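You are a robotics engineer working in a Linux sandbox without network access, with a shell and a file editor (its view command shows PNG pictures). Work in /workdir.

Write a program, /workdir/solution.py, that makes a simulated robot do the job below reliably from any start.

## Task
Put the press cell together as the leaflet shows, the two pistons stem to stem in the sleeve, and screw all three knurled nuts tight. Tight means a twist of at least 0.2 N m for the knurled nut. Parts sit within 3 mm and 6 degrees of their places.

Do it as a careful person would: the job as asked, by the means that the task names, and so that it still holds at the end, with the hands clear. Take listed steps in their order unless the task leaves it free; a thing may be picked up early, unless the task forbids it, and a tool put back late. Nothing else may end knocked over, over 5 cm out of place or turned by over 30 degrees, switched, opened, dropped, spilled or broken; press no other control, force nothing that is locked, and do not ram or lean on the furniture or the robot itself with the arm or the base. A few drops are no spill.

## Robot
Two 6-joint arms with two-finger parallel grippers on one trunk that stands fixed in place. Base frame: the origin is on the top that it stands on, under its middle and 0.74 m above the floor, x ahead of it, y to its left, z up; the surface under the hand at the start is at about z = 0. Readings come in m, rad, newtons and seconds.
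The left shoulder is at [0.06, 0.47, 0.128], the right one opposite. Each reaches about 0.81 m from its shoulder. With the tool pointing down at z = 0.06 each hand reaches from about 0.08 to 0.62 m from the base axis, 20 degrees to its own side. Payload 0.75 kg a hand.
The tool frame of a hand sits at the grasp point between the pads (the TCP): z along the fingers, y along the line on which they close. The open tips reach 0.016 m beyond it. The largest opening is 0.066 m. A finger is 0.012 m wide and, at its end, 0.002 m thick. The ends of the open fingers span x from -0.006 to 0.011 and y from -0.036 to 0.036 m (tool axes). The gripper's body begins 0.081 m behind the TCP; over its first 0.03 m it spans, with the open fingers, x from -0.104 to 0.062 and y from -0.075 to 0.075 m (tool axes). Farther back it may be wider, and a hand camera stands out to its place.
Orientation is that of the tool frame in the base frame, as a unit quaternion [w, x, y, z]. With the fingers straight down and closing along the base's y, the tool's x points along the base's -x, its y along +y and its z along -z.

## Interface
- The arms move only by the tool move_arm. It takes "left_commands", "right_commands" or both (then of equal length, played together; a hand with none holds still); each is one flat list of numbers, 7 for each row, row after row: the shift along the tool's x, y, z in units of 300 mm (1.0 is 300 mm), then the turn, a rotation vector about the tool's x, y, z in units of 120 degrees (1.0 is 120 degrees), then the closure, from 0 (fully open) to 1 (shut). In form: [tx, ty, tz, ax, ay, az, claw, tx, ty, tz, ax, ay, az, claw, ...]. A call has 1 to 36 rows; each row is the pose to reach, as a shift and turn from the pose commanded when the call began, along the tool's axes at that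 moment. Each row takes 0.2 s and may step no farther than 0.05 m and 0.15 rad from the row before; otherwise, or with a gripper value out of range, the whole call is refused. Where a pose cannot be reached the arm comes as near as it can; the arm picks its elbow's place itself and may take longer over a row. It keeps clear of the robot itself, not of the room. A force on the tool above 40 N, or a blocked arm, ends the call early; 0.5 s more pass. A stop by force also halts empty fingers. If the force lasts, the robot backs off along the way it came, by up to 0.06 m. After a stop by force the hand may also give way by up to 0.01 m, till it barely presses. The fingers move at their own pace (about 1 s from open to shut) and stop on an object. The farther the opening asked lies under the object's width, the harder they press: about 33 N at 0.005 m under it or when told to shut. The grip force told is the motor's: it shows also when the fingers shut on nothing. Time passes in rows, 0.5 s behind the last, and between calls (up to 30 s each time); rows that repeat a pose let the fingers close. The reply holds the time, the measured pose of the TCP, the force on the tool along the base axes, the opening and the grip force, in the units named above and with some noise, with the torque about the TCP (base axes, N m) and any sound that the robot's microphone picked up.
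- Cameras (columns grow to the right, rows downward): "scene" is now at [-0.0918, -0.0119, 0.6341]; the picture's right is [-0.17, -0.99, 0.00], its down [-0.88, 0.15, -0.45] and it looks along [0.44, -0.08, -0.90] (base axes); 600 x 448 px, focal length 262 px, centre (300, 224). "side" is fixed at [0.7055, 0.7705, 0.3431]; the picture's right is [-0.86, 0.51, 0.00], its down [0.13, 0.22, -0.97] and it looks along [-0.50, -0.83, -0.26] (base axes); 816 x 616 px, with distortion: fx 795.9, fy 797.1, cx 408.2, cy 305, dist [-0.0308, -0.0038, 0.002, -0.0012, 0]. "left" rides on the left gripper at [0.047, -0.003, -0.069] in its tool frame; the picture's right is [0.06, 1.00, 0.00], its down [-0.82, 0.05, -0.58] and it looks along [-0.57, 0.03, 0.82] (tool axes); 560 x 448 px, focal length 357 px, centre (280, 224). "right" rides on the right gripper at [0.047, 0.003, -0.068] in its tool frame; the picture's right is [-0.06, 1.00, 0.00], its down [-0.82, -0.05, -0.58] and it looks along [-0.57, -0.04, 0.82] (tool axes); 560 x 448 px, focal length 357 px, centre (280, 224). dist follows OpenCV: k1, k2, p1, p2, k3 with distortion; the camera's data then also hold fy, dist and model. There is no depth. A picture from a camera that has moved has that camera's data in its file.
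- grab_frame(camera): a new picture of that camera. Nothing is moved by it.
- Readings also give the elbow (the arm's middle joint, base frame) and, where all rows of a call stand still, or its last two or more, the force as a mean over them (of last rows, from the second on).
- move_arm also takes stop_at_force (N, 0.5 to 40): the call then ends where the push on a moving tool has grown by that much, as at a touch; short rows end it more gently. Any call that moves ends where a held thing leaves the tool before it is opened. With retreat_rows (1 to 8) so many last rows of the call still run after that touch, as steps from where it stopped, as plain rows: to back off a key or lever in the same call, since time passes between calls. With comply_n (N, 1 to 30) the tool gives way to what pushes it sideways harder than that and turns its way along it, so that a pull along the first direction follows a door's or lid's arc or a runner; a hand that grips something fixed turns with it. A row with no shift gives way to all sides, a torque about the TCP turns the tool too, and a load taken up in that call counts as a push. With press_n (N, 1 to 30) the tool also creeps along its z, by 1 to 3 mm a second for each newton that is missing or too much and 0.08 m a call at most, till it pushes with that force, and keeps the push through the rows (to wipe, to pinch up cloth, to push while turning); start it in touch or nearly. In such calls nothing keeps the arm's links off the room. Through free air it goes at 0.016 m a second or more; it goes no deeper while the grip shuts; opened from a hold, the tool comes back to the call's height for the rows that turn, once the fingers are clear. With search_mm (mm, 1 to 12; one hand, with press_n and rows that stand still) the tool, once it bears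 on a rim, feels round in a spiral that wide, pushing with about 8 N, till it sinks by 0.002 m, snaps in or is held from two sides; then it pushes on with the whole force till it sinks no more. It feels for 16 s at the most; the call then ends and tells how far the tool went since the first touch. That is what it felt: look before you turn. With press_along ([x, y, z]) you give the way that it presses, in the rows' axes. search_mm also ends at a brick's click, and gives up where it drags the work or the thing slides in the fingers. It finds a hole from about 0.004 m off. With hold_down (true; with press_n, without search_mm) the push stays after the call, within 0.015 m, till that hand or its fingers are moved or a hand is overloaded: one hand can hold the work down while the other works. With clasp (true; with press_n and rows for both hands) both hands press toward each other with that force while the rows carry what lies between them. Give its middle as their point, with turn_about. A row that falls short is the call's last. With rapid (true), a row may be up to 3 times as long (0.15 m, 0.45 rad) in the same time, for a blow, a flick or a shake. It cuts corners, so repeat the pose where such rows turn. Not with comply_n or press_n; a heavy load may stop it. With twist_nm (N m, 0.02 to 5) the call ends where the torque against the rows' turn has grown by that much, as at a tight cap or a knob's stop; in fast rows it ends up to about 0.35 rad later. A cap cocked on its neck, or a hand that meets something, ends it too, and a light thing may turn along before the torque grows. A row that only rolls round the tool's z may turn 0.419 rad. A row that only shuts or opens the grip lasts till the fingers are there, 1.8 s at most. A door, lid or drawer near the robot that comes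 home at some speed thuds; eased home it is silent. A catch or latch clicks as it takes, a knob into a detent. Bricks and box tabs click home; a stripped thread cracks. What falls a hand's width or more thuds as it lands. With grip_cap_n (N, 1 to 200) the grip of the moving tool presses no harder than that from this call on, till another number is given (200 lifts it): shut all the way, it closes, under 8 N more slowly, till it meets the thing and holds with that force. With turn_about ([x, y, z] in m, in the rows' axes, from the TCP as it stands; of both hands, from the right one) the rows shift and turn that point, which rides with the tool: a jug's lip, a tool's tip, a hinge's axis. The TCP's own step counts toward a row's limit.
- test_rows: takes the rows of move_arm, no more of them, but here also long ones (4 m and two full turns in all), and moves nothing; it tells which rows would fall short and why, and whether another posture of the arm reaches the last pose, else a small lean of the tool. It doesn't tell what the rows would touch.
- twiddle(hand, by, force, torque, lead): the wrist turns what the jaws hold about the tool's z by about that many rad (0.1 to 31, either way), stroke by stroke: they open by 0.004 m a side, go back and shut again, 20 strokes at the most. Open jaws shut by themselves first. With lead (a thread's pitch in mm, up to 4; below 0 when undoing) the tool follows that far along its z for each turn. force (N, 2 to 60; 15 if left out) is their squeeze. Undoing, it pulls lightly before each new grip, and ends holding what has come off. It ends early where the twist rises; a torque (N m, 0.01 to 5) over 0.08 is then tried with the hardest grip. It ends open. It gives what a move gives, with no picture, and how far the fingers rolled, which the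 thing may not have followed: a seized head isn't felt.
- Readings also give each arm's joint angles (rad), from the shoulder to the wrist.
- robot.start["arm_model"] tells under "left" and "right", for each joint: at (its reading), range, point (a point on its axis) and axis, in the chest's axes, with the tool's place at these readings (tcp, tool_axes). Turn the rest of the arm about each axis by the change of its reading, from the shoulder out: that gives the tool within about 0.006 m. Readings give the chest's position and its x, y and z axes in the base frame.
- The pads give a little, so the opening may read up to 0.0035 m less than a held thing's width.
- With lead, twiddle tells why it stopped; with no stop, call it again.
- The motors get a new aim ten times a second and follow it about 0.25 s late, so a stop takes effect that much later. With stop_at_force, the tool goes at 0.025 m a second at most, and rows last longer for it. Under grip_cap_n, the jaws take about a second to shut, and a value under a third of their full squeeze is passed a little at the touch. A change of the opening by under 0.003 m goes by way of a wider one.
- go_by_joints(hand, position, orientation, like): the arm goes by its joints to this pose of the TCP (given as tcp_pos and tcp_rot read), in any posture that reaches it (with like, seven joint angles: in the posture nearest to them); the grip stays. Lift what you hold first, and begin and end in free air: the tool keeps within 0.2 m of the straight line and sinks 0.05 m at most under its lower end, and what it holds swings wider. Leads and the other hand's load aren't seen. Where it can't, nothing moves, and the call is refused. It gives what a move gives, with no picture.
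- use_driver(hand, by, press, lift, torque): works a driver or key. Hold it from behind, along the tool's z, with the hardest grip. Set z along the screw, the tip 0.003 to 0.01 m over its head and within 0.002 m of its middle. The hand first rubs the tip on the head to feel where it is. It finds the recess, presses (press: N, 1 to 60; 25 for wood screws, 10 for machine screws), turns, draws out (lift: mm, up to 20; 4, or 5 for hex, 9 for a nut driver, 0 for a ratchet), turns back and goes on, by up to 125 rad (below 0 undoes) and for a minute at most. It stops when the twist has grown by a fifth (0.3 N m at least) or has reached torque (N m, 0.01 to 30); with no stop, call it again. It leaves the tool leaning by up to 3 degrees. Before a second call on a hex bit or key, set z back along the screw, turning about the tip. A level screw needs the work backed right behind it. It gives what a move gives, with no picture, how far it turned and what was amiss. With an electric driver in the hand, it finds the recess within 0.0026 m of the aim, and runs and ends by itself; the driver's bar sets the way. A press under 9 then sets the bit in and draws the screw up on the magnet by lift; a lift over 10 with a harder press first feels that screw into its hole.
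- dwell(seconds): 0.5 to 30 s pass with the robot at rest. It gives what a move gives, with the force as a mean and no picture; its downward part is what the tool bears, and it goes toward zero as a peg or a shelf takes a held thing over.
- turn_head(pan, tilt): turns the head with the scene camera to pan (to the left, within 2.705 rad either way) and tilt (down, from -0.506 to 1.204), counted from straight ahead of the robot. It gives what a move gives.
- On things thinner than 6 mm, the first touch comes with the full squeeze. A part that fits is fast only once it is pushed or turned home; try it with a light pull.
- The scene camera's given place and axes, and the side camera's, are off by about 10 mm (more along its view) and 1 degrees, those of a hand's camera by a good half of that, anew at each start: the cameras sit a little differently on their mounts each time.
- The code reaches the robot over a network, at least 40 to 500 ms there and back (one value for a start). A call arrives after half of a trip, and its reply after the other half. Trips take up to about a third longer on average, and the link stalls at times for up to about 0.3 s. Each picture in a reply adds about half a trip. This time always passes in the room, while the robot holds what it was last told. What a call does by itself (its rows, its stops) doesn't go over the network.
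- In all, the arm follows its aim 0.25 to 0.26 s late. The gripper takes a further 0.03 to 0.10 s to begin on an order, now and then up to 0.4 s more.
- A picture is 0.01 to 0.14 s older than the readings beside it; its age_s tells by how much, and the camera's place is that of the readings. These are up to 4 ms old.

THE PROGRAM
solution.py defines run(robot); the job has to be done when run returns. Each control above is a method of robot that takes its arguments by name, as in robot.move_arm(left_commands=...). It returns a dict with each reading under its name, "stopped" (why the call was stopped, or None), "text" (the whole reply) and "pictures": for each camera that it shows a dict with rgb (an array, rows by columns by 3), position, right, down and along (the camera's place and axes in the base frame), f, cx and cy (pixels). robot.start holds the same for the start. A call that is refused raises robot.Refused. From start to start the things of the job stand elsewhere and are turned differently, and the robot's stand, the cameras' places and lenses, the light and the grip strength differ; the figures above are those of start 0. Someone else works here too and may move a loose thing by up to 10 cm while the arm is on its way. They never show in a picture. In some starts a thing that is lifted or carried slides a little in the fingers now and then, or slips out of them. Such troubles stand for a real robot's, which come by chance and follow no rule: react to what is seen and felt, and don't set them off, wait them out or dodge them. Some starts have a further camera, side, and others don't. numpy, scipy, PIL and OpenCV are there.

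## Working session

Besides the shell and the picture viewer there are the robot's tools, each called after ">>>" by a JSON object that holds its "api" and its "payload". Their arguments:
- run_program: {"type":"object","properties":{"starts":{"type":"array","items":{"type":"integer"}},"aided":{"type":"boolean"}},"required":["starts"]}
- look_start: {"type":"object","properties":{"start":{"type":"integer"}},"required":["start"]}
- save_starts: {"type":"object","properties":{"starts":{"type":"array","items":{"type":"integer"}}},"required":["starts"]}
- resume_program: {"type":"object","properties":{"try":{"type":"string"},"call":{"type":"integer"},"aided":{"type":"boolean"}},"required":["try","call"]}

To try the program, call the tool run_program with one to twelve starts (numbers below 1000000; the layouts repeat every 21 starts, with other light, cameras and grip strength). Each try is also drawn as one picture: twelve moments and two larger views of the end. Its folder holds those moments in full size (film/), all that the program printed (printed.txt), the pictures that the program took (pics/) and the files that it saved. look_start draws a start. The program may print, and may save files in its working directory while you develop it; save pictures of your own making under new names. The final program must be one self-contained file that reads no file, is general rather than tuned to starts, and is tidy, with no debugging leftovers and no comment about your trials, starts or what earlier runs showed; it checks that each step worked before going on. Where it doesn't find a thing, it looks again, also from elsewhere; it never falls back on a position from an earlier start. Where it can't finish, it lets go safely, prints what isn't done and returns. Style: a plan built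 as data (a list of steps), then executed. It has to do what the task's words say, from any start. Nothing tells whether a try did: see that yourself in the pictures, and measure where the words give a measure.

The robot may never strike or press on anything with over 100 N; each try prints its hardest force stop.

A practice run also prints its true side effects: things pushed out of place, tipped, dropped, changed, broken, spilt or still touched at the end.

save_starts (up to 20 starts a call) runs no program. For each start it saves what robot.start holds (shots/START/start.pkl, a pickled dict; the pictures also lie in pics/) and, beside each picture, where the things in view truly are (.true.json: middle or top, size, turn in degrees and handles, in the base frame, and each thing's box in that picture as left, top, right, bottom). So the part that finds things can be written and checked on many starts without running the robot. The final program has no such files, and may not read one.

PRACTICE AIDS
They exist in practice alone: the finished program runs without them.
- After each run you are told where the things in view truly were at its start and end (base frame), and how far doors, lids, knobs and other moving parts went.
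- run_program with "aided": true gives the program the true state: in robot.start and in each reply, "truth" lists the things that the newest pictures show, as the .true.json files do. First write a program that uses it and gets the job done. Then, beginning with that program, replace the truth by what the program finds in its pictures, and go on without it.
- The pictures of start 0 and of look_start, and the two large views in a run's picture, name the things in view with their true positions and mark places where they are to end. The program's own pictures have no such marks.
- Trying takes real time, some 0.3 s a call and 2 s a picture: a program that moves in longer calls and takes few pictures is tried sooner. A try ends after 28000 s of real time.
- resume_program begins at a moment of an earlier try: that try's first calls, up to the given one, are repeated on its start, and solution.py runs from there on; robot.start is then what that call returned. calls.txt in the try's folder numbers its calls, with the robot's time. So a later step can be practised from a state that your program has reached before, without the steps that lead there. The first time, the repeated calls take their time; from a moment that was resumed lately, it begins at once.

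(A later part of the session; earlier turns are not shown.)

View /workdir/v/a.png

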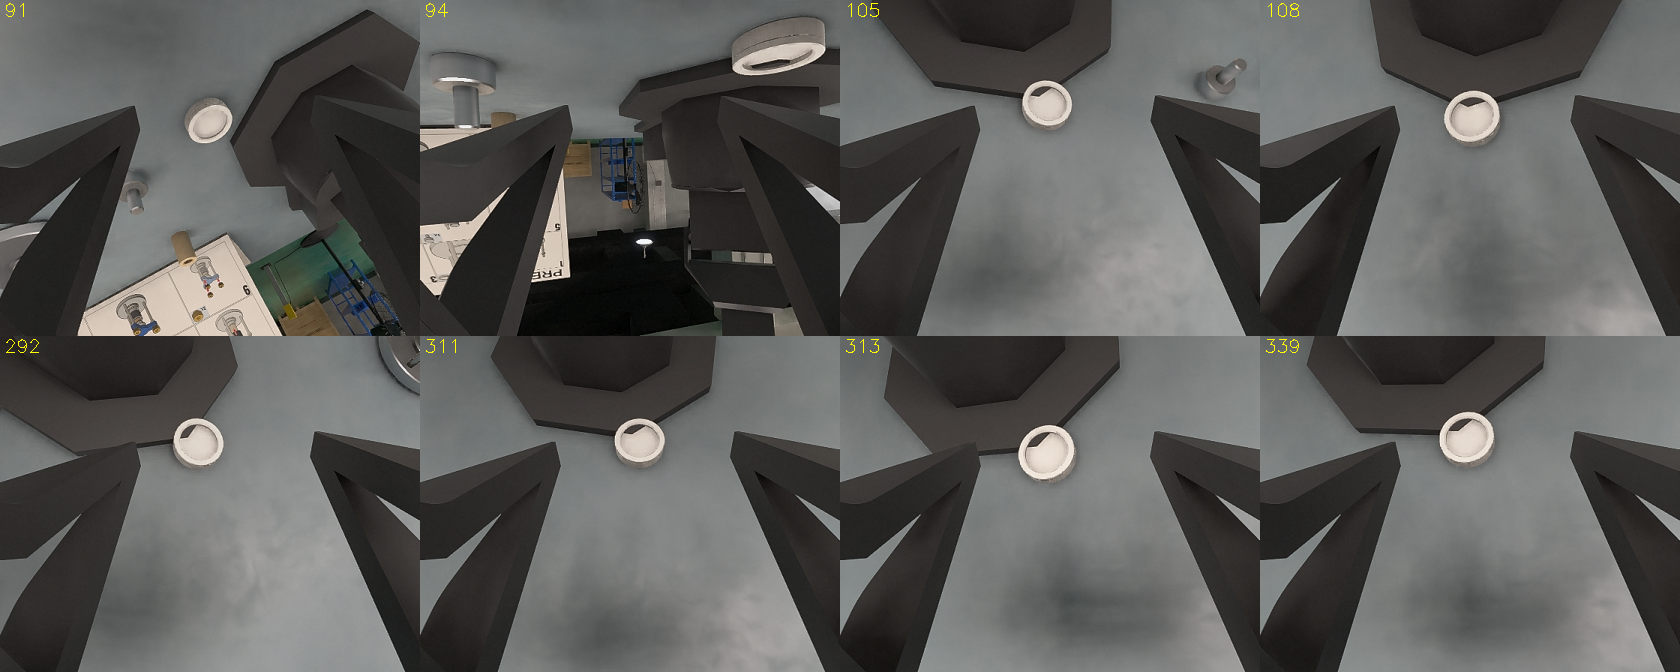

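View /workdir/v/b.png

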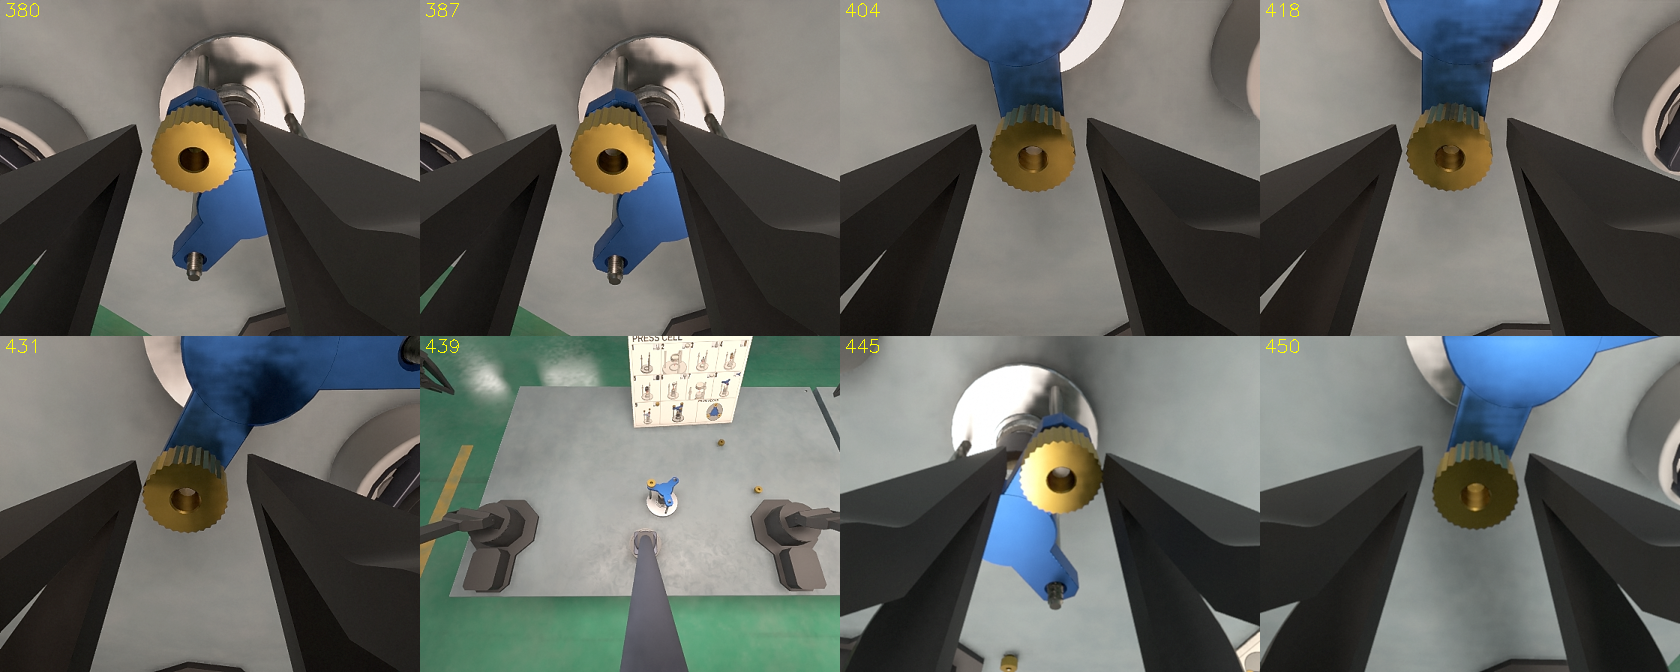

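```bash
cd /workdir && ./final.sh && cmp solution.py /tmp/final_048.py && echo same && wc -l src/* && cat src/60_arm.py
```

```text
same
   100 src/00_head.py
   123 src/10_kin.py
   127 src/20_shapes.py
    78 src/21_parts.py
   161 src/30_room.py
   175 src/40_vision.py
   200 src/45_finding.py
    63 src/50_calib.py
   169 src/60_arm.py
   113 src/65_grips.py
   177 src/70_bench.py
   175 src/72_survey.py
    46 src/75_routes.py
   263 src/80_handling.py
   129 src/85_screw.py
   109 src/90_plan.py
  2208 total


# ---------------------------------------------------------------- moving an arm

SAG = np.array([0, 3.1, 1.5, 9.5, 7.5, 10]) * 1e-3          # rad that a joint gives to 1 N m
STICK = np.array([3.8, 9, 8.5, 3.8, 3.8, 3.8]) * 1e-3       # rad by which friction holds a joint back
STICK_UNDER_LOAD = np.array([0, 1.45, 0, 0, 0, 0]) * 1e-3   # and more of it for each N m
PARKED = np.array([0.2, -0.6, 1.7, 0, 1.7, 0])


class Arm:
    """One arm, moved by joint postures and by true tool poses."""

    def __init__(self, robot, side):
        self.robot, self.side, self.told = robot, side, Build(side)
        self.read(robot.start)
        frame = robot.grab_frame(camera=side)['pictures'][side]
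        self.calibration = Calibration(side, inv(self.told.tool(self.q)) @ Picture(frame).camera)
        self.aim = None                         # the posture last commanded
        self.opening = OPEN                     # the opening last commanded
        self.part = self.grip = None            # what is in the fingers, and how it was taken
        self.hold = None                        # its pose in the tool frame
        self.free_height = 0.0                  # the height from which the tool last went down to its work

    @property
    def build(self):
        return self.calibration.build

    @property
    def tool(self):
        return self.build.tool(self.q)

    def balls(self, width):
        """Balls (x, y, z, radius) in the tool frame that contain the hand and what it holds."""
        balls = [HAND_BALLS, both_fingers(FINGER_BALLS, width)]
        if self.part:
            cloud = apply(self.hold, self.part.shape.cloud[::6])
            balls.append(np.c_[cloud, np.full(len(cloud), 5 * MM)])
        return np.vstack(balls)

    def read(self, reply):
        w, x, y, z = reply[f'{self.side}_tcp_rot']
        T = pose(Rotation.from_quat([x, y, z, w]).as_matrix(), reply[f'{self.side}_tcp_pos'])
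        self.q = self.told.joints_near(T, np.delete(reply[f'{self.side}_joint angles'], 2))
        self.width = reply[f'{self.side}_grip_width']
        return reply

    def call(self, control, aim, may_stop=False, **arguments):
        """Make a call that is to end with this posture commanded, and check that it does."""
        self.aim = None
        try:
            reply = self.read(control(**arguments))
        except self.robot.Refused as refusal:
            raise Trouble(f'a move of the {self.side} arm was refused: {refusal}') from refusal
        if reply['stopped']:
            if not may_stop:
                raise Trouble(f"the {self.side} arm was {reply['stopped']}")
        elif 'out of reach' in reply['text'] or np.abs(self.q - aim).max() > 0.2:
            log('SHORT', [v for k, v in reply.items() if 'out of reach' in k], self.q * 100, aim * 100)  # dev
            raise Trouble(f'the {self.side} arm did not get to the posture asked for')
        else:
            self.aim = aim
        return reply

    def order(self, q, step=0.0):
        """The posture to command so that the joints, coming by this step, end at q."""
        load = self.told.weight_torques(q)
        return q - SAG * load + (STICK + STICK_UNDER_LOAD * np.abs(load)) * np.clip(step / 0.001, -1, 1)

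    def step_to(self, q):
        """Go a short way by the joints, which also makes the command known again."""
        aim = self.order(q)
        T = self.told.tool(aim)
        x, y, z, w = Rotation.from_matrix(T[:3, :3]).as_quat()
        self.call(self.robot.go_by_joints, aim, hand=self.side, position=T[:3, 3].tolist(),
                  orientation=[w, x, y, z], like=np.insert(aim, 2, 0).tolist())

    def play(self, postures, opening=None, **options):
        """Send postures as rows; the reply of the last call."""
        if self.aim is None:
            self.step_to(self.q)
        if opening is not None:
            self.opening = opening
        for some in np.split(np.array(postures), range(36, len(postures), 36)):
            moves = to_six(inv(self.told.tool(self.aim)) @ self.told.tool(some))
            rows = np.c_[moves[:, :3] / 0.3, moves[:, 3:] / (120 * DEG), np.full(len(some), 1 - self.opening / OPEN)]
            reply = self.call(self.robot.move_arm, some[-1], 'twist_nm' in options,
                              **{f'{self.side}_commands': rows.ravel().tolist()}, **options)
            if reply['stopped']:
                break
        return reply

    def follow(self, way, opening=None):
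        """Go briskly through joint postures."""
        postures = [way[0]]
        for a, b in zip(way, way[1:]):
            if a[4] * b[4] < 0 or abs(a[4]) < BENT / 2:         # rows lose their way at a straight wrist
                self.play(self.order(np.array(postures)), opening)
                self.step_to(b)
                postures = [b]
            else:
                T = self.told.tool(np.linspace(a, b, 21))
                pace = norm(to_six(inv(T[:-1]) @ T[1:]).reshape(-1, 2, 3), axis=2).max(0) * 20
                rows = int(max(pace[0] / 0.04, pace[1] / 0.13, np.abs(b - a).max() / 0.2)) + 1
                postures += list(np.linspace(a, b, rows + 1)[1:])
        orders = self.order(np.array(postures))
        self.play([*orders, *[self.order(way[-1], way[-1] - way[-2])] * 2, orders[-1]], opening)

    def glide(self, *goals, stride=12 * MM, swivel=0.09, **options):
        """Take the tool along straight lines through true poses, by stride (m) and swivel (rad) a row."""
        postures, T = [self.q], self.tool
        for goal in goals:
            move = to_six(inv(T) @ goal)
            rows = int(max(norm(move[:3]) / stride, norm(move[3:]) / swivel)) + 1
            for k in range(rows):
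                postures.append(self.build.joints_near(T @ from_six(move * (k + 1) / rows), postures[-1]))
            T = goal
        steps = np.diff(postures, axis=0)
        if joint_room(np.array(postures[1:])).min() < 0 or np.abs(steps).max() > 0.5:
            raise Trouble(f'the {self.side} arm cannot follow a straight line here')
        orders = self.order(np.array(postures[1:]), steps * 2)
        return self.play([*orders, orders[-1], orders[-1], self.order(postures[-1])], **options)

    def settle(self, goal, about=TIP, within=(0.4 * MM, 1.0 * MM), tries=3):
        """Nudge the fewest joints that bring a point of the tool to where it is at the goal pose."""
        weight = 1 / np.array([within[0], within[0], within[1], 0.01, 0.01, 0.015])
        for _ in range(tries):
            points, axes, T = self.build.chain(self.q)
            miss = np.r_[point(goal, about) - point(T, about), rotvec(goal[:3, :3] @ T[:3, :3].T)] * weight
            if norm(miss) < 1.5:
                break
            effect = np.c_[np.cross(axes, point(T, about) - points), axes].T * weight[:, None]
            options = []
            for used in itertools.product((0, 1), repeat=6):
                J = effect * used
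                step = np.linalg.solve(J.T @ J + 100 * np.eye(6), J.T @ miss)
                scatter = J * np.array([1, 2.5, 1.5, 1.5, 1.5, 1.5]) * 1e-3
                options.append((norm(J @ step - miss)**2 + (scatter**2).sum(), step))
            step = min(options, key=lambda option: option[0])[1]
            if not step.any():
                break
            self.play([self.order(self.q + step, step)] * 3 + [self.order(self.q + step)])

    def rise(self):
        """Go straight up towards free air, as far as the arm can."""
        for height in np.arange(self.free_height - self.tool[2, 3], 5 * MM, -5 * MM):
            goal = shifted(self.tool, height * UP)
            if comfortable(self.build.joints_near(goal, self.q), 0.0):
                self.glide(goal, stride=20 * MM)
                break

    def ease(self):
        """Stop pushing against what the hand touches."""
        self.play([self.order(self.q)] * 2)

    def fingers(self, opening):
        self.play([self.order(self.q) if self.aim is None else self.aim], opening)

    def look(self):
        """A picture of the hand's camera with its true pose, the fingers left out."""
        self.frame = self.robot.grab_frame(camera=self.side)['pictures'][self.side]
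        return self.picture(self.frame, self.q)

    def picture(self, frame, q):
        picture, T = Picture(frame), self.build.tool(q)
        picture.camera = T @ self.calibration.mount
        for finger in np.split(both_fingers(FINGER, self.width), 2):
            picture.cover(apply(T, finger))
        return picture
```

```bash
cd /workdir && cat src/85_screw.py src/90_plan.py
```

```text
# ---------------------------------------------------------------- screwing a nut on

LEAD = 1.25 * MM / (2 * np.pi)                  # how far a nut sinks for each rad
THREAD = 7.8 * MM                               # how far over its seat a nut takes the thread
SNUG = 0.12                                     # N m by which the twist grows when a nut meets the plate
TIGHT = 0.2                                     # N m
WRIST_FRICTION = 0.03                           # N m that the wrist's reading holds at the least


class Screwing(Seating):
    """A nut that is turned down its stud, stroke by stroke."""

    def __init__(self, bench, arm, step):
        super().__init__(bench, arm, step)
        self.height = np.clip(self.offset[2], 0, THREAD)        # how far the nut still has to go

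    def reckon(self):
        """Count turns from where the hand is now."""
        turned = inv(self.bench.base @ self.seat) @ self.arm.tool @ self.arm.hold
        self.seat = self.seat @ pose(turn(2, heading(turned[:3, 0])))

    def span(self, sign):
        """How far the hand can turn on (sign 1) or back (-1) about the stud."""
        room, spins, q = self.bench.room(self.arm), sign * np.arange(0, 6, 0.1), [self.arm.q]
        T = self.above(self.offset[2], spins)
        for tool in T:
            q.append(self.arm.build.joints_near(tool, q[-1]))
        free = turnable(room, self.above(0.0, spins), np.array(q[1:]), self.arm.grip)
        return spins[np.argmin([*free[3:], False]) + 2] if free[3] else 0.0

    def spin(self, angle, start, end, swivel, **options):
        """Turn about the stud, going from one height to another."""
        shares = np.linspace(0, 1, int(abs(angle) / swivel) + 2)[1:]
        goals = [self.above(start + (end - start) * share, angle * share) for share in shares]
        reply = self.arm.glide(*goals, stride=0.1, swivel=0.44, rapid=True, **options)
        self.reckon()
        return reply

    def stroke(self, angle, swivel):
        """Turn the nut on with a light push; whether it came up against something."""
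        height = self.offset[2] - 2 * MM
        stopped = self.spin(angle, height, height - LEAD * angle, swivel, twist_nm=SNUG)['stopped']
        self.height = max(0.0, self.height - LEAD * angle)
        log('stroke %.1f' % angle, 'h %.1f' % (self.height * 1e3), self.offset * 1e3, 'w %.1f' % (self.arm.width * 1e3))  # dev
        return bool(stopped)

    def start(self):
        """Set the nut on its stud and turn it; whether it then withstands a light pull."""
        self.arm.glide(self.above(self.entry + 8 * MM))
        self.spin(self.span(-1), self.entry + 8 * MM, self.entry + 5 * MM, 0.35)
        self.line_up()
        if self.lower(self.entry - 6 * MM, 2 * MM) > THREAD + 0.7 * MM:
            self.wiggle(self.entry - 6 * MM)
        self.height = THREAD
        self.stroke(self.span(1), 0.2)
        before = self.offset[2]
        self.arm.glide(shifted(self.arm.tool, 4.5 * MM * UP), stride=1.6 * MM)
        log('pull %.1f' % ((self.offset[2] - before) * 1e3), self.offset * 1e3)  # dev
        self.part.threaded = self.offset[2] < before + 2.7 * MM
        return self.part.threaded

    def turn_back(self, most):
        self.arm.ease()
        self.arm.fingers(self.arm.grip.width + 10 * MM)
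        self.arm.hold = self.arm.grip.hold
        self.reckon()
        self.spin(max(-most, self.span(-1)), self.height, self.height, 0.35)

    def regrip(self, most):
        """Open, turn back, and close on the middle of the nut."""
        arm = self.arm
        self.turn_back(most)
        self.part.pose = shifted(self.bench.base @ self.seat, self.height * UP)
        check_base(self.bench, arm.look())
        arm.settle(self.above(self.height), point(arm.hold, self.nose), (0.6 * MM, 1.2 * MM), tries=2)
        arm.fingers(0.0)
        log('regrip', self.offset * 1e3, 'w %.1f' % (arm.width * 1e3), true_of('nut', self.part.middle))  # dev
        check_grip(arm)

    def run_down(self):
        """Turn the nut in long strokes until it comes up against the plate."""
        for _ in range(50):
            self.regrip(2 * np.pi)
            angle = self.span(1)
            if self.stroke(angle, 0.35 if self.height - LEAD * angle > 0.5 * MM else 0.14):
                return
        raise Trouble('the nut turns and turns without coming to a stop')

    def twists(self, angle):
        """Turn on in small steps; the twist that the wrist reads after each."""
        for spin in np.arange(0.1, min(angle, max(0.1, self.span(1))) + 0.05, 0.1):
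            q = self.arm.build.joints_near(self.above(self.height - 2 * MM, spin), self.arm.q)
            moment = self.arm.play([self.arm.order(q)])[f'{self.arm.side}_moment']
            yield -self.arm.tool[:3, 2] @ moment

    def tighten(self):
        """Pull the nut up, a little at a time since the fingers slip; the twist that was reached twice."""
        self.turn_back(0.8)
        friction = max(WRIST_FRICTION, np.median(list(self.twists(0.4))))       # felt with open fingers
        felt, base = [0.0, 0.0], self.bench.base
        log('friction %.3f' % friction)  # dev
        for _ in range(8):
            self.regrip(0.8)
            if abs(to_six(inv(base) @ self.bench.base)[5]) > 8 * DEG:       # the whole cell turns along
                break
            for twist in self.twists(0.6):
                felt.append(twist - friction)
                log('twist %.2f' % felt[-1])  # dev
                if sorted(felt)[-2] > 1.15 * TIGHT:
                    return sorted(felt)[-2]
            if max(felt) < SNUG / 2:
                self.run_down()
        return sorted(felt)[-2]


def screw(bench, arm, step):
    """Start the held nut on its stud, run it down and pull it tight."""
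    nut = Screwing(bench, arm, step)
    if not nut.part.threaded:
        nut.arrive()
        if not any(nut.start() for _ in range(4)):
            raise Trouble('the nut does not take the thread')
    nut.run_down()
    nut.part.twist = nut.tighten()
    let_go(arm, SPARE / 2)
    arm.rise()
    log('TIGHT %.2f' % nut.part.twist)  # dev


# ---------------------------------------------------------------- the plan

# seat: the part's pose on the base; entry: how far above that it meets its counterpart
Step = namedtuple('Step', 'name kind seat entry action')
TRIES = 12
SEARCHES = 4                                    # how many of the tries may end without a part found to take


def at_height(z, xy=(0, 0)):
    return pose(p=np.array([*xy, z]) * MM)


PLAN = [
    Step('lower cup, open side up, in the ring', 'cup', at_height(14), 3 * MM, insert),
    Step('lower piston, stem up, in the cup', 'piston', at_height(22), 4 * MM, insert),
    Step('sleeve over the stem', 'sleeve', at_height(36), 22 * MM, insert),
    Step('jacket over the sleeve', 'jacket', at_height(36), 40 * MM, insert),
    Step('upper piston, stem down, in the sleeve', 'piston', at_height(58) @ upside_down('piston'), 18 * MM, insert),
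    Step('upper cup, open side down, on the piston', 'cup', at_height(90) @ upside_down('cup'), 4 * MM, insert),
    Step('top plate over the three posts', 'plate', at_height(102.3), 22 * MM, insert),
] + [Step(f'nut {k + 1} screwed tight', 'nut', at_height(114.3, post), 10 * MM, screw)
     for k, post in enumerate(POSTS)]


def carry_out(bench, step, failed):
    """Bring a part to its seat, by way of the table where need be, and check that it sits there.
    A move that goes wrong is left on the list of failed ones."""
    survey(bench)
    for _ in range(5):
        leg = first_leg(bench, step.kind, step.seat, failed)
        failed.append(leg)
        pick(bench, leg.arm, leg.part, leg.grip)
        if leg.rest is None:
            step.action(bench, leg.arm, step)
            return check_seated(bench, leg.arm, leg.part, step)
        put_down(bench, leg.arm, leg.rest)
        failed.pop()
    raise Trouble(f'the {step.kind} does not come to hand the right way round')


def set_aside(bench, arm):
    """Stand the held part on a free place of the table."""
    kind, grip = arm.part.kind, arm.grip._replace(hold=arm.hold)
    spots = sorted(bench.free_spots(kind), key=lambda spot: norm(spot - bench.base[:3, 3]))
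    for tilt, spot in itertools.product(TILTS[kind][:3], spots):
        for bearing in np.arange(0, 360, 45) * DEG if tilt == 90 or kind == 'plate' else [0]:
            rest = resting(kind, spot, tilt, bearing)
            if best_reach(bench.room(arm), kind, rest, grip):
                return put_down(bench, arm, rest)
    raise Trouble(f'there is no place to put the {kind} down')


def stand_back(bench):
    """Free and empty both hands, and park them."""
    for arm in bench.arms:
        if arm.part and arm.part.threaded:
            let_go(arm, SPARE / 2)
        elif arm.part and arm.width < 5 * MM:
            bench.lose(arm.part)
        arm.rise()
        if arm.part:
            arm.part.doubtful = True
            set_aside(bench, arm)
    bench.park(*bench.arms)
    bench.parts = [part for part in bench.parts if not part.doubtful]


def attempt(action, *args):
    """Whether an action goes through; if not, what happened is printed."""
    try:
        action(*args)
    except (Trouble, ValueError) as trouble:    # a measurement with too little to go by ends in a ValueError
        print(f'  {trouble}')
        log('TROUBLE', trouble, [f.name for f in traceback.extract_tb(trouble.__traceback__)][1:])  # dev
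        return False
    return True


def recover(bench):
    return any(attempt(stand_back, bench) for _ in range(3))


def achieve(bench, step):
    """Try a step until it has worked; whether it has."""
    failed = []
    for tries in range(1, TRIES + 1):
        if attempt(carry_out, bench, step, failed):
            return True
        if not recover(bench) or tries - len(failed) == SEARCHES:
            break
        if bench.calibrated:
            attempt(follow_base, bench)
    return False


def run(robot):
    bench = Bench(robot)
    attempt(bench.clear_the_view)
    for number, step in enumerate(PLAN):
        print(step.name)
        if not achieve(bench, step):
            print('Not done: ' + '; '.join(left.name for left in PLAN[number:]))
            break
    recover(bench)
    for part in bench.parts:
        if part.threaded and part.twist < TIGHT:
            print(f'Not done: a nut is not tight, the fingers brought up only {part.twist:.2f} N m')
```

```bash
cd /workdir && cat src/70_bench.py src/72_survey.py src/75_routes.py
```

```text
# ---------------------------------------------------------------- what is known of the bench

class Bench:
    """The arms, the base, the parts and the leaflet, as last seen."""

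    def __init__(self, robot):
        self.robot = robot
        self.arms = [Arm(robot, side) for side in SIDE]
        self.calibrated = False
        self.head_error = pose()                # the head camera's true pose in its told one
        self.base = self.leaflet = None
        self.leaflet_margin = 30 * MM
        self.table = None                       # outline (mm) of the area that is known to be table
        self.parts = []

    def in_cell(self, place):
        """Whether a place is among the posts, where the way in and out is from straight above."""
        roofed = any(part.kind == 'plate' and part.seated and part.pose[2, 3] > place[2] for part in self.parts)
        return norm(place[:2] - self.base[:2, 3]) < BASE.radius and not roofed

    def lose(self, part):
        self.parts.remove(part)
        for arm in self.arms:
            if arm.part is part:
                arm.part = None

    def move_base(self, to):
        for part in self.parts:
            if part.seated:
                part.pose = to @ inv(self.base) @ part.pose
        self.base = to

    def fixtures(self):
        return fixtures([arm.build.root[:3, 3] for arm in self.arms])

    def room(self, arm, without=None, margin=0.0, alone=False):
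        """The obstacles for an arm. With a margin, the base counts as one solid drum; alone, the other arm
        counts as parked."""
        drums = [drum for part in self.parts if part not in (without, arm.part)
                 for drum in drums_round(part.shape, part.pose)]
        if self.base is not None:
            drums += [(*self.base[:2, 3], BASE.radius + margin, 0, BASE.height + margin)] if margin \
                else drums_round(BASE, self.base)
        other = self.arms[arm is self.arms[0]]
        return Room(arm.build, drums, self.leaflet, self.leaflet_margin,
                    other.build.chain(PARKED if alone else other.q))

    def travel(self, arm, goals, opening=None, margin=2 * MM):
        """Bring an arm through free air to the first of these postures that it can get to."""
        room, balls = self.room(arm, margin=margin), arm.balls(max(arm.width, opening or 0))
        way = next(filter(None, (room.way(arm.q, goal, balls) for goal in np.atleast_2d(goals))), None)
        if way is None:
            raise Trouble(f'no free way for the {arm.side} arm')
        arm.free_height = 0.0
        arm.follow(way, opening)
        arm.free_height = arm.tool[2, 3]

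    def park(self, *arms):
        for arm in arms:
            if np.abs(arm.q - PARKED).max() > 0.1:
                self.travel(arm, PARKED)

    def clear_the_view(self):
        """Raise the hands over whatever stands on the table and park them, the outer one first."""
        for arm in sorted(self.arms, key=lambda arm: -abs(arm.tool[1, 3])):
            arm.follow([arm.q, arm.q - (0, 0.25, 0, 0, 0, 0), PARKED], OPEN)

    def take_turn(self, arm):
        self.park(*(other for other in self.arms if other is not arm))

    def solids(self, but=None):
        """The things that may hide one another."""
        return [(part.shape, part.pose) for part in self.parts if part is not but] + [(BASE, self.base)]

    def cell(self):
        """The base with what is seated on it."""
        return Group([(BASE, pose())] + [(part.shape, inv(self.base) @ part.pose)
                                         for part in self.parts if part.seated])

    def free_spots(self, kind):
        """A few roomy places on the table, for the left arm, the right arm and both."""
        grid = np.stack(np.meshgrid(np.arange(0.1, 0.5, 0.02), np.arange(-0.5, 0.51, 0.02), [0.01]), -1).reshape(-1, 3)
        inside = np.array([cv2.pointPolygonTest(self.table, spot[:2] / MM, True) * MM for spot in grid])
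        drums = np.array(self.fixtures() + [(*self.base[:2, 3], BASE.radius + 0.04, 0, BASE.height)]
                         + [drum for part in self.parts for drum in drums_round(part.shape, part.pose)])
        clear = np.min([drum_distance(grid[:, None], drums).min(1), inside + 0.03,
                        leaflet_distance(grid, self.leaflet) - 0.03], 0)
        wishes = np.array([(0.25, 0, 0), (0.3, 0.17, 0), (0.3, -0.17, 0), (0.42, 0.33, 0), (0.42, -0.33, 0)])
        best = np.unique((np.minimum(clear, 0.09) - 0.25 * norm(grid - wishes[:, None], axis=2)).argmax(1))
        return grid[best[clear[best] > SHAPES[kind].radius + 0.02]]

    def viewpoints(self, arm, target, slants, distances, margin=0.02):
        """Clear postures in which a hand's camera looks down at a place, within these slants and distances."""
        room = self.room(arm, margin=margin)
        angles = DICE.uniform([0, np.pi - slants[1], 0], [2 * np.pi, np.pi - slants[0], 2 * np.pi], (1500, 3))
        for stretch in (1.0, 1.25, 1.6):
            cameras = (pose(Rotation.from_euler('ZYZ', angles).as_matrix(), target)
                       @ pose(turn(0, -0.17), -DICE.uniform(distances[0], distances[1] * stretch, (1500, 1)) * UP))
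            q = np.vstack([arm.build.joints(cameras @ inv(arm.calibration.mount), branch) for branch in (1, -1)])
            q = q[comfortable(q) & (np.abs(q[:, 3]) < 1.8) & (np.abs(q[:, 5]) < 2.2)]
            q = q[np.minimum(room.link_gap(q), room.ball_gap(arm.build.tool(q), arm.balls(OPEN), 0.04)) > 0.025]
            if len(q) > 60:
                break
        return q

    def go_and_see(self, arm, target, near=None, slants=(25 * DEG, 45 * DEG)):
        """Bring a hand's camera to a free view of a place, in a posture near the given one; whether it can."""
        q = self.viewpoints(arm, target, slants, (0.15, 0.19))
        if not len(q):
            return False
        eyes = (arm.build.tool(q) @ arm.calibration.mount)[:, None, :3, 3]
        line = pose(p=target + (eyes - target) * np.linspace(0.25, 1, 25)[:, None])
        blocked = self.room(arm).ball_gap(line, np.array([[0, 0, 0, 0.015]])).min(1) < 0
        self.travel(arm, q[np.argsort(norm(q - (arm.q if near is None else near), axis=1) + 5 * blocked)[:3]], OPEN)
        return True

    def tour(self, arm, target, count):
        """Postures, as unlike as possible, from which a hand's camera sees a place."""
        q = self.viewpoints(arm, target, (0, 1.15), (0.17, 0.26))
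        chosen = [arm.q]
        for _ in range(min(count, len(q))):
            chosen.append(q[np.argmax(norm((q[:, None] - chosen) * [3, 1, 1, 1, 1, 0.7], axis=2).min(1))])
        return min(itertools.permutations(chosen[1:]),
                   key=lambda tour: np.abs(np.diff([arm.q, *tour], axis=0)).max(1).sum())

    def calibrate(self, arm):
        """Learn an arm's true geometry; where that arm sees the base."""
        calibration, base, shots = arm.calibration, self.base, []
        calibration.views.clear()

        def measure(frame, q, reach):
            picture = arm.picture(frame, q)
            turns = [0] if calibration.views else np.arange(-60, 60, 5) * DEG
            fit = max((picture.fit(BASE, start, [0.02] * 3 + [0.05] * 3,
                                   widths=(7, 5, 3, 2, 1.2, 0.8, 0.7)[0 if reach > 0.01 else 2:])
                       for start in picture.search(BASE, base @ pose(turn(2, turns)), reach, count=6)),
                      key=SCORE, default=Fit(base))
            log('base view %.2f' % fit.score, six(inv(base) @ fit.pose))  # dev
            if fit.score > 0.55:
                calibration.see_base(q, picture, fit)
            return fit.score > 0.55

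        for goal in self.tour(arm, point(base, 0.06 * UP), 7):
            self.travel(arm, [goal, arm.q], OPEN, margin=0.02)
            arm.look()
            shots.append((arm.frame, arm.q))
            if measure(*shots[-1], reach=0.06):
                base = calibration.solve(base)[0]
        calibration.see_fingers([frame for frame, _ in shots])
        if len(calibration.views) >= 3:
            base, rough = calibration.solve(base)[0], len(calibration.views)
            for shot in shots:
                measure(*shot, reach=0.008)
            del calibration.views[:rough]
        while len(calibration.views) >= 4:
            base, misses = calibration.solve(base)
            if misses.max() < 5:
                return base
            del calibration.views[np.argmax(misses)]
        raise Trouble(f'the {arm.side} camera does not show the base clearly')

    def calibrate_arms(self):
        """Calibrate both arms and bring them into one frame, midway between their own."""
        seen = []
        for arm in sorted(self.arms, key=lambda arm: norm(arm.build.root[:3, 3] - self.base[:3, 3])):
            self.take_turn(arm)
            self.base = self.calibrate(arm)
            seen.append((arm, self.base))
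        apart = to_six(inv(seen[0][1]) @ seen[1][1])
        log('arms apart', six(from_six(apart)))  # dev
        if norm(apart[:3]) > 40 * MM or abs(apart[5]) > 5 * DEG:
            raise Trouble('the two hands saw the base in different places')
        self.base, self.calibrated = seen[0][1] @ from_six(apart / 2), True
        for arm, base in seen:
            arm.build.root = self.base @ inv(base) @ arm.build.root


# ---------------------------------------------------------------- taking stock

STOCK = Counter(cup=2, piston=2, sleeve=1, jacket=1, plate=1, nut=3)
PANS = (0.0, 0.9, -0.9)
BALL = np.array([np.array(way) / norm(way) for way in itertools.product((-1, 0, 1), repeat=3) if any(way)])


def cover_drums(picture, drums):
    for x, y, radius, foot, top in drums:
        picture.cover(np.array([(x, y, z) + radius * flat(a) for a in np.arange(0, 6.28, 0.4) for z in (foot, top)]), 3)


def cover_known(bench, picture):
    """Leave out of a picture all that is accounted for."""
    cover_drums(picture, [drum for drum in bench.fixtures() if drum[3] == 0] + drums_round(BASE, bench.base))
    picture.cover(np.vstack([MAST[0] + share * (MAST[1] - MAST[0]) + 0.03 * BALL for share in (0, 0.7)]))
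    if bench.leaflet is not None:
        picture.cover(apply(bench.leaflet, LEAFLET_STAND))
    for arm in bench.arms:
        if np.abs(arm.q - PARKED).max() < 0.1:
            for *centre, radius in arm.balls(arm.width):
                picture.cover(point(arm.tool, centre) + radius * BALL)
    for part in bench.parts:
        picture.cover(apply(part.pose, part.shape.cloud), 2)


def overview(bench, pan=0.0):
    """A picture of the table from the head, with the arms out of the way."""
    bench.park(*bench.arms)
    bench.robot.turn_head(pan=pan, tilt=1.2)
    picture = Picture(bench.robot.grab_frame(camera='scene')['pictures']['scene'])
    picture.camera = picture.camera @ bench.head_error
    return picture


def find_base(bench):
    """Find the leaflet and the base from the head, and calibrate the arms on the base."""
    bench.base = bench.leaflet = None
    for pan in PANS:
        picture = overview(bench, pan)
        if bench.leaflet is None:
            bench.leaflet = find_leaflet(picture)
        if bench.leaflet is not None:
            picture.cover(apply(bench.leaflet, LEAFLET_CORNERS), 2)
        if bench.base is None:
            fit = best_base(picture)
            log('base in overview %.2f' % fit.score, fit.pose[:3, 3] * 1e3, true_of('press cell base', UP))  # dev
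            bench.base = levelled(fit.pose) if fit.score > 0.55 else None
        if bench.base is not None and bench.leaflet is not None:
            break
    if bench.base is None:
        raise Trouble('the base is nowhere to be seen')
    bench.calibrate_arms()
    align_head(bench)


def follow_base(bench):
    """See from the head whether the cell has been moved."""
    turns = pose(turn(2, np.arange(-60, 60, 6) * DEG))
    fit = overview(bench).locate(bench.cell(), bench.base @ turns, 0.11, ON_TABLE)
    log('cell in overview %.2f' % fit.score, six(inv(bench.base) @ fit.pose))  # dev
    move = to_six(inv(bench.base) @ fit.pose)
    if fit.score > 0.55 and (norm(move[:3]) > 5 * MM or abs(move[5]) > 5 * DEG):
        bench.move_base(levelled(fit.pose))


def align_head(bench):
    """Learn the head camera's true seat from the things that the hands have measured."""
    picture, things = overview(bench), Group(bench.solids())
    spread = np.array([10 * MM, 10 * MM, 20 * MM, 0.02, 0.02, 0.02])
    starts = [picture.fit(things, pose(), spread, picture.camera, (6, 4, 2.5), T @ inv(bench.base)).pose
              for T in picture.search(BASE, [bench.base], 0.04)]
    fit = picture.best_fit(things, pose(), spread, picture.camera, starts)
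    log('head %.2f' % fit.score, six(inv(picture.camera) @ inv(fit.pose) @ picture.camera))  # dev
    if fit.score > 0.55:
        bench.head_error = bench.head_error @ inv(picture.camera) @ inv(fit.pose) @ picture.camera
        picture.camera = inv(fit.pose) @ picture.camera
        leaflet = None if missing(bench) else find_leaflet(picture)
        if leaflet is not None:
            bench.leaflet, bench.leaflet_margin = leaflet, 10 * MM


def take_stock(bench, picture, aim=None):
    """Note the parts in a hand's picture that are not known yet; round the place aimed at, look harder."""
    cover_known(bench, picture)
    spots = [spot for spot in blobs(picture) if norm(spot - picture.camera[:3, 3]) < 0.24]
    for spot in spots + ([] if aim is None else [aim]):
        part = picture.shows(picture.pixels(spot[None]))[0] and identify(
            picture, spot, sought=missing(bench) if aim is not None and norm(spot - aim) < 0.04 else ())
        if not part or any(norm(part.middle - other.middle) < 0.02 for other in bench.parts):
            continue
        part.pose = right_way_up(picture, part.kind, part.pose)
        log('found', part.kind, part.middle * 1e3, 'tilt %.0f' % (np.arccos(part.pose[2, 2]) / DEG), identify.note, true_of(part.kind, part.middle))  # dev
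        picture.cover(apply(part.pose, part.shape.cloud), 2)
        moved = [other for other in bench.parts if other.kind == part.kind and not other.seated]
        if moved and not missing(bench)[part.kind]:
            bench.lose(min(moved, key=lambda other: norm(other.middle - part.middle)))
        if missing(bench)[part.kind]:
            bench.parts.append(part)


def missing(bench):
    return STOCK - Counter(part.kind for part in bench.parts)


def inspect(bench, spots):
    """Look closely at places, about in their order, until no part is missing."""
    here = SHOULDERS[0]
    while spots and missing(bench):
        likely = range(min(len(spots), sum(missing(bench).values())))
        here = spots.pop(min(likely, key=lambda k: norm(spots[k] - here) + (spots[k][1] * here[1] < 0)))
        if any(norm((here - part.middle)[:2]) < part.shape.radius + 8 * MM for part in bench.parts):
            continue
        log('inspect', here * 1e3)  # dev
        for arm in sorted(bench.arms, key=lambda arm: norm(arm.build.root[:3, 3] - here)):
            bench.take_turn(arm)
            if bench.go_and_see(arm, here):
                take_stock(bench, arm.look(), here)
                break


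def look_round(bench, place):
    """Look at a place from all sides for a part that has come to rest on or against something."""
    known = Group([(shape, shifted(at, -place)) for shape, at in bench.solids() + [(RING, bench.base)]])
    pictures = []
    for arm in bench.arms:
        bench.take_turn(arm)
        for goal in bench.tour(arm, place, 3):
            bench.travel(arm, [goal, arm.q], OPEN, margin=0.02)
            pictures.append(arm.look())
            pictures[-1].discount(known, pose(p=place))
    log('ROUND', place * 1e3)  # dev
    for kind in missing(bench):
        fit = find_astray(pictures, kind, place, bench.solids())
        log('astray', kind, '%.2f' % fit.score, fit.points, Part(kind, fit.pose).middle * 1e3, 'tilt %.0f' % (np.arccos(fit.pose[2, 2]) / DEG), true_of(kind, fit.pose[:3, 3]))  # dev
        if fit.score > 0.64 and merit(fit) > 30 and lowest(kind, fit.pose) > -4 * MM:
            bench.parts.append(Part(kind, fit.pose))


def unexplained(bench, pan=0.0):
    """The places where the head sees something that is not accounted for."""
    picture = overview(bench, pan)
    cover_known(bench, picture)
    return blobs(picture)[:sum(missing(bench).values()) + 5]


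def find_parts(bench):
    """Look for the missing parts: where the head sees something, on the base, and then all over the table."""
    def from_base(place):
        return norm(place - bench.base[:3, 3])

    for pan in PANS:
        if missing(bench):
            inspect(bench, unexplained(bench, pan))
    if missing(bench):
        for place in [point(bench.base, 0.06 * UP), *sorted(unexplained(bench), key=from_base)[:2]]:
            if missing(bench):
                look_round(bench, place)
    places, near = lattice(0.14, 8 * MM)
    inspect(bench, sorted(places[near], key=from_base)[:24])
    if missing(bench):
        raise Trouble('not to be found: ' + ', '.join(missing(bench).elements()))


def survey(bench):
    """Find whatever is not known yet, or not any more."""
    if not bench.calibrated:
        find_base(bench)
    find_parts(bench)
    if bench.table is None:
        align_head(bench)
        stood_on = [*(part.middle for part in bench.parts), bench.base[:3, 3], *SHOULDERS, *(SHOULDERS + (0.1, 0, 0))]
        bench.table = cv2.convexHull((np.array(stood_on)[:, :2] / MM).astype(np.float32))


# ---------------------------------------------------------------- from the table to the seat

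Leg = namedtuple('Leg', 'part arm grip rest')   # rest: where it is put down, or None for its seat
REGRASP_COST = 25
FAILURE_COST = 4                                # for each time that a grip much like it has failed


def alike(a, b):
    return a.width == b.width and norm(to_six(inv(a.hold) @ b.hold)[3:]) < 12 * DEG


def first_leg(bench, kind, seat, failed):
    """The first move on the best route of a part to its seat, by way of the table where it has to be
    turned over or passed to the other arm."""
    parts = [part for part in bench.parts if part.kind == kind and not part.seated]
    parts = [part for part in parts if bench.in_cell(part.middle)] or parts
    holds = list(itertools.product(bench.arms, GRIPS[kind]))

    def costs(at, part=None):
        rooms = {arm: bench.room(arm, without=part, alone=True) for arm in bench.arms}
        reaches = [best_reach(rooms[arm], kind, at, grip, bench.in_cell(at[:3, 3])) for arm, grip in holds]
        return [reach.cost + grip.cost / 2 if reach else np.inf for reach, (_, grip) in zip(reaches, holds)]

    failures = np.array([sum(leg.arm is arm and alike(leg.grip, grip) for leg in failed) for arm, grip in holds])
    starts, rests = np.array([costs(part.pose, part) for part in parts]) + FAILURE_COST * failures**2, [None]
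    stops, onward = np.array([costs(bench.base @ seat, parts[0])]), np.zeros(1)
    if (starts + stops).min() > stops.min() + REGRASP_COST:
        for spot in bench.free_spots(kind):
            bearings = [heading(sign * (spot - arm.build.root[:3, 3])) for arm in bench.arms for sign in (1, -1)]
            rests += [resting(kind, spot, tilt, bearing) for tilt in TILTS[kind][:3]
                      for bearing in (bearings if tilt == 90 or kind == 'plate' else [0])]
        stops = np.vstack([stops, *(costs(rest) for rest in rests[1:])])
        between = (stops[:, None] + stops).min(2) + REGRASP_COST
        onward = np.r_[0, between[1:, 0]]
        for _ in range(3):
            onward = np.minimum(onward, (between + onward).min(1))
    totals = starts[:, None] + stops + onward[:, None]
    if np.isinf(totals).all():
        for part in parts:
            part.doubtful = True
        raise Trouble(f'no arm can bring a {kind} to its seat')
    part, stop, hold = np.unravel_index(totals.argmin(), totals.shape)
    log('leg', kind, parts[part].middle * 1e3, holds[hold][0].side, 'grip', hold % len(GRIPS[kind]) // len(LEANS), LEANS[hold % len(GRIPS[kind]) % len(LEANS)], 'cost %.1f %.1f %.1f' % (starts[part, hold], stops[stop, hold], onward[stop]), rests[stop] if rests[stop] is None else (rests[stop][:3, 3] * 1e3, rests[stop][:3, 2]))  # dev
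    return Leg(parts[part], *holds[hold], rests[stop])
```

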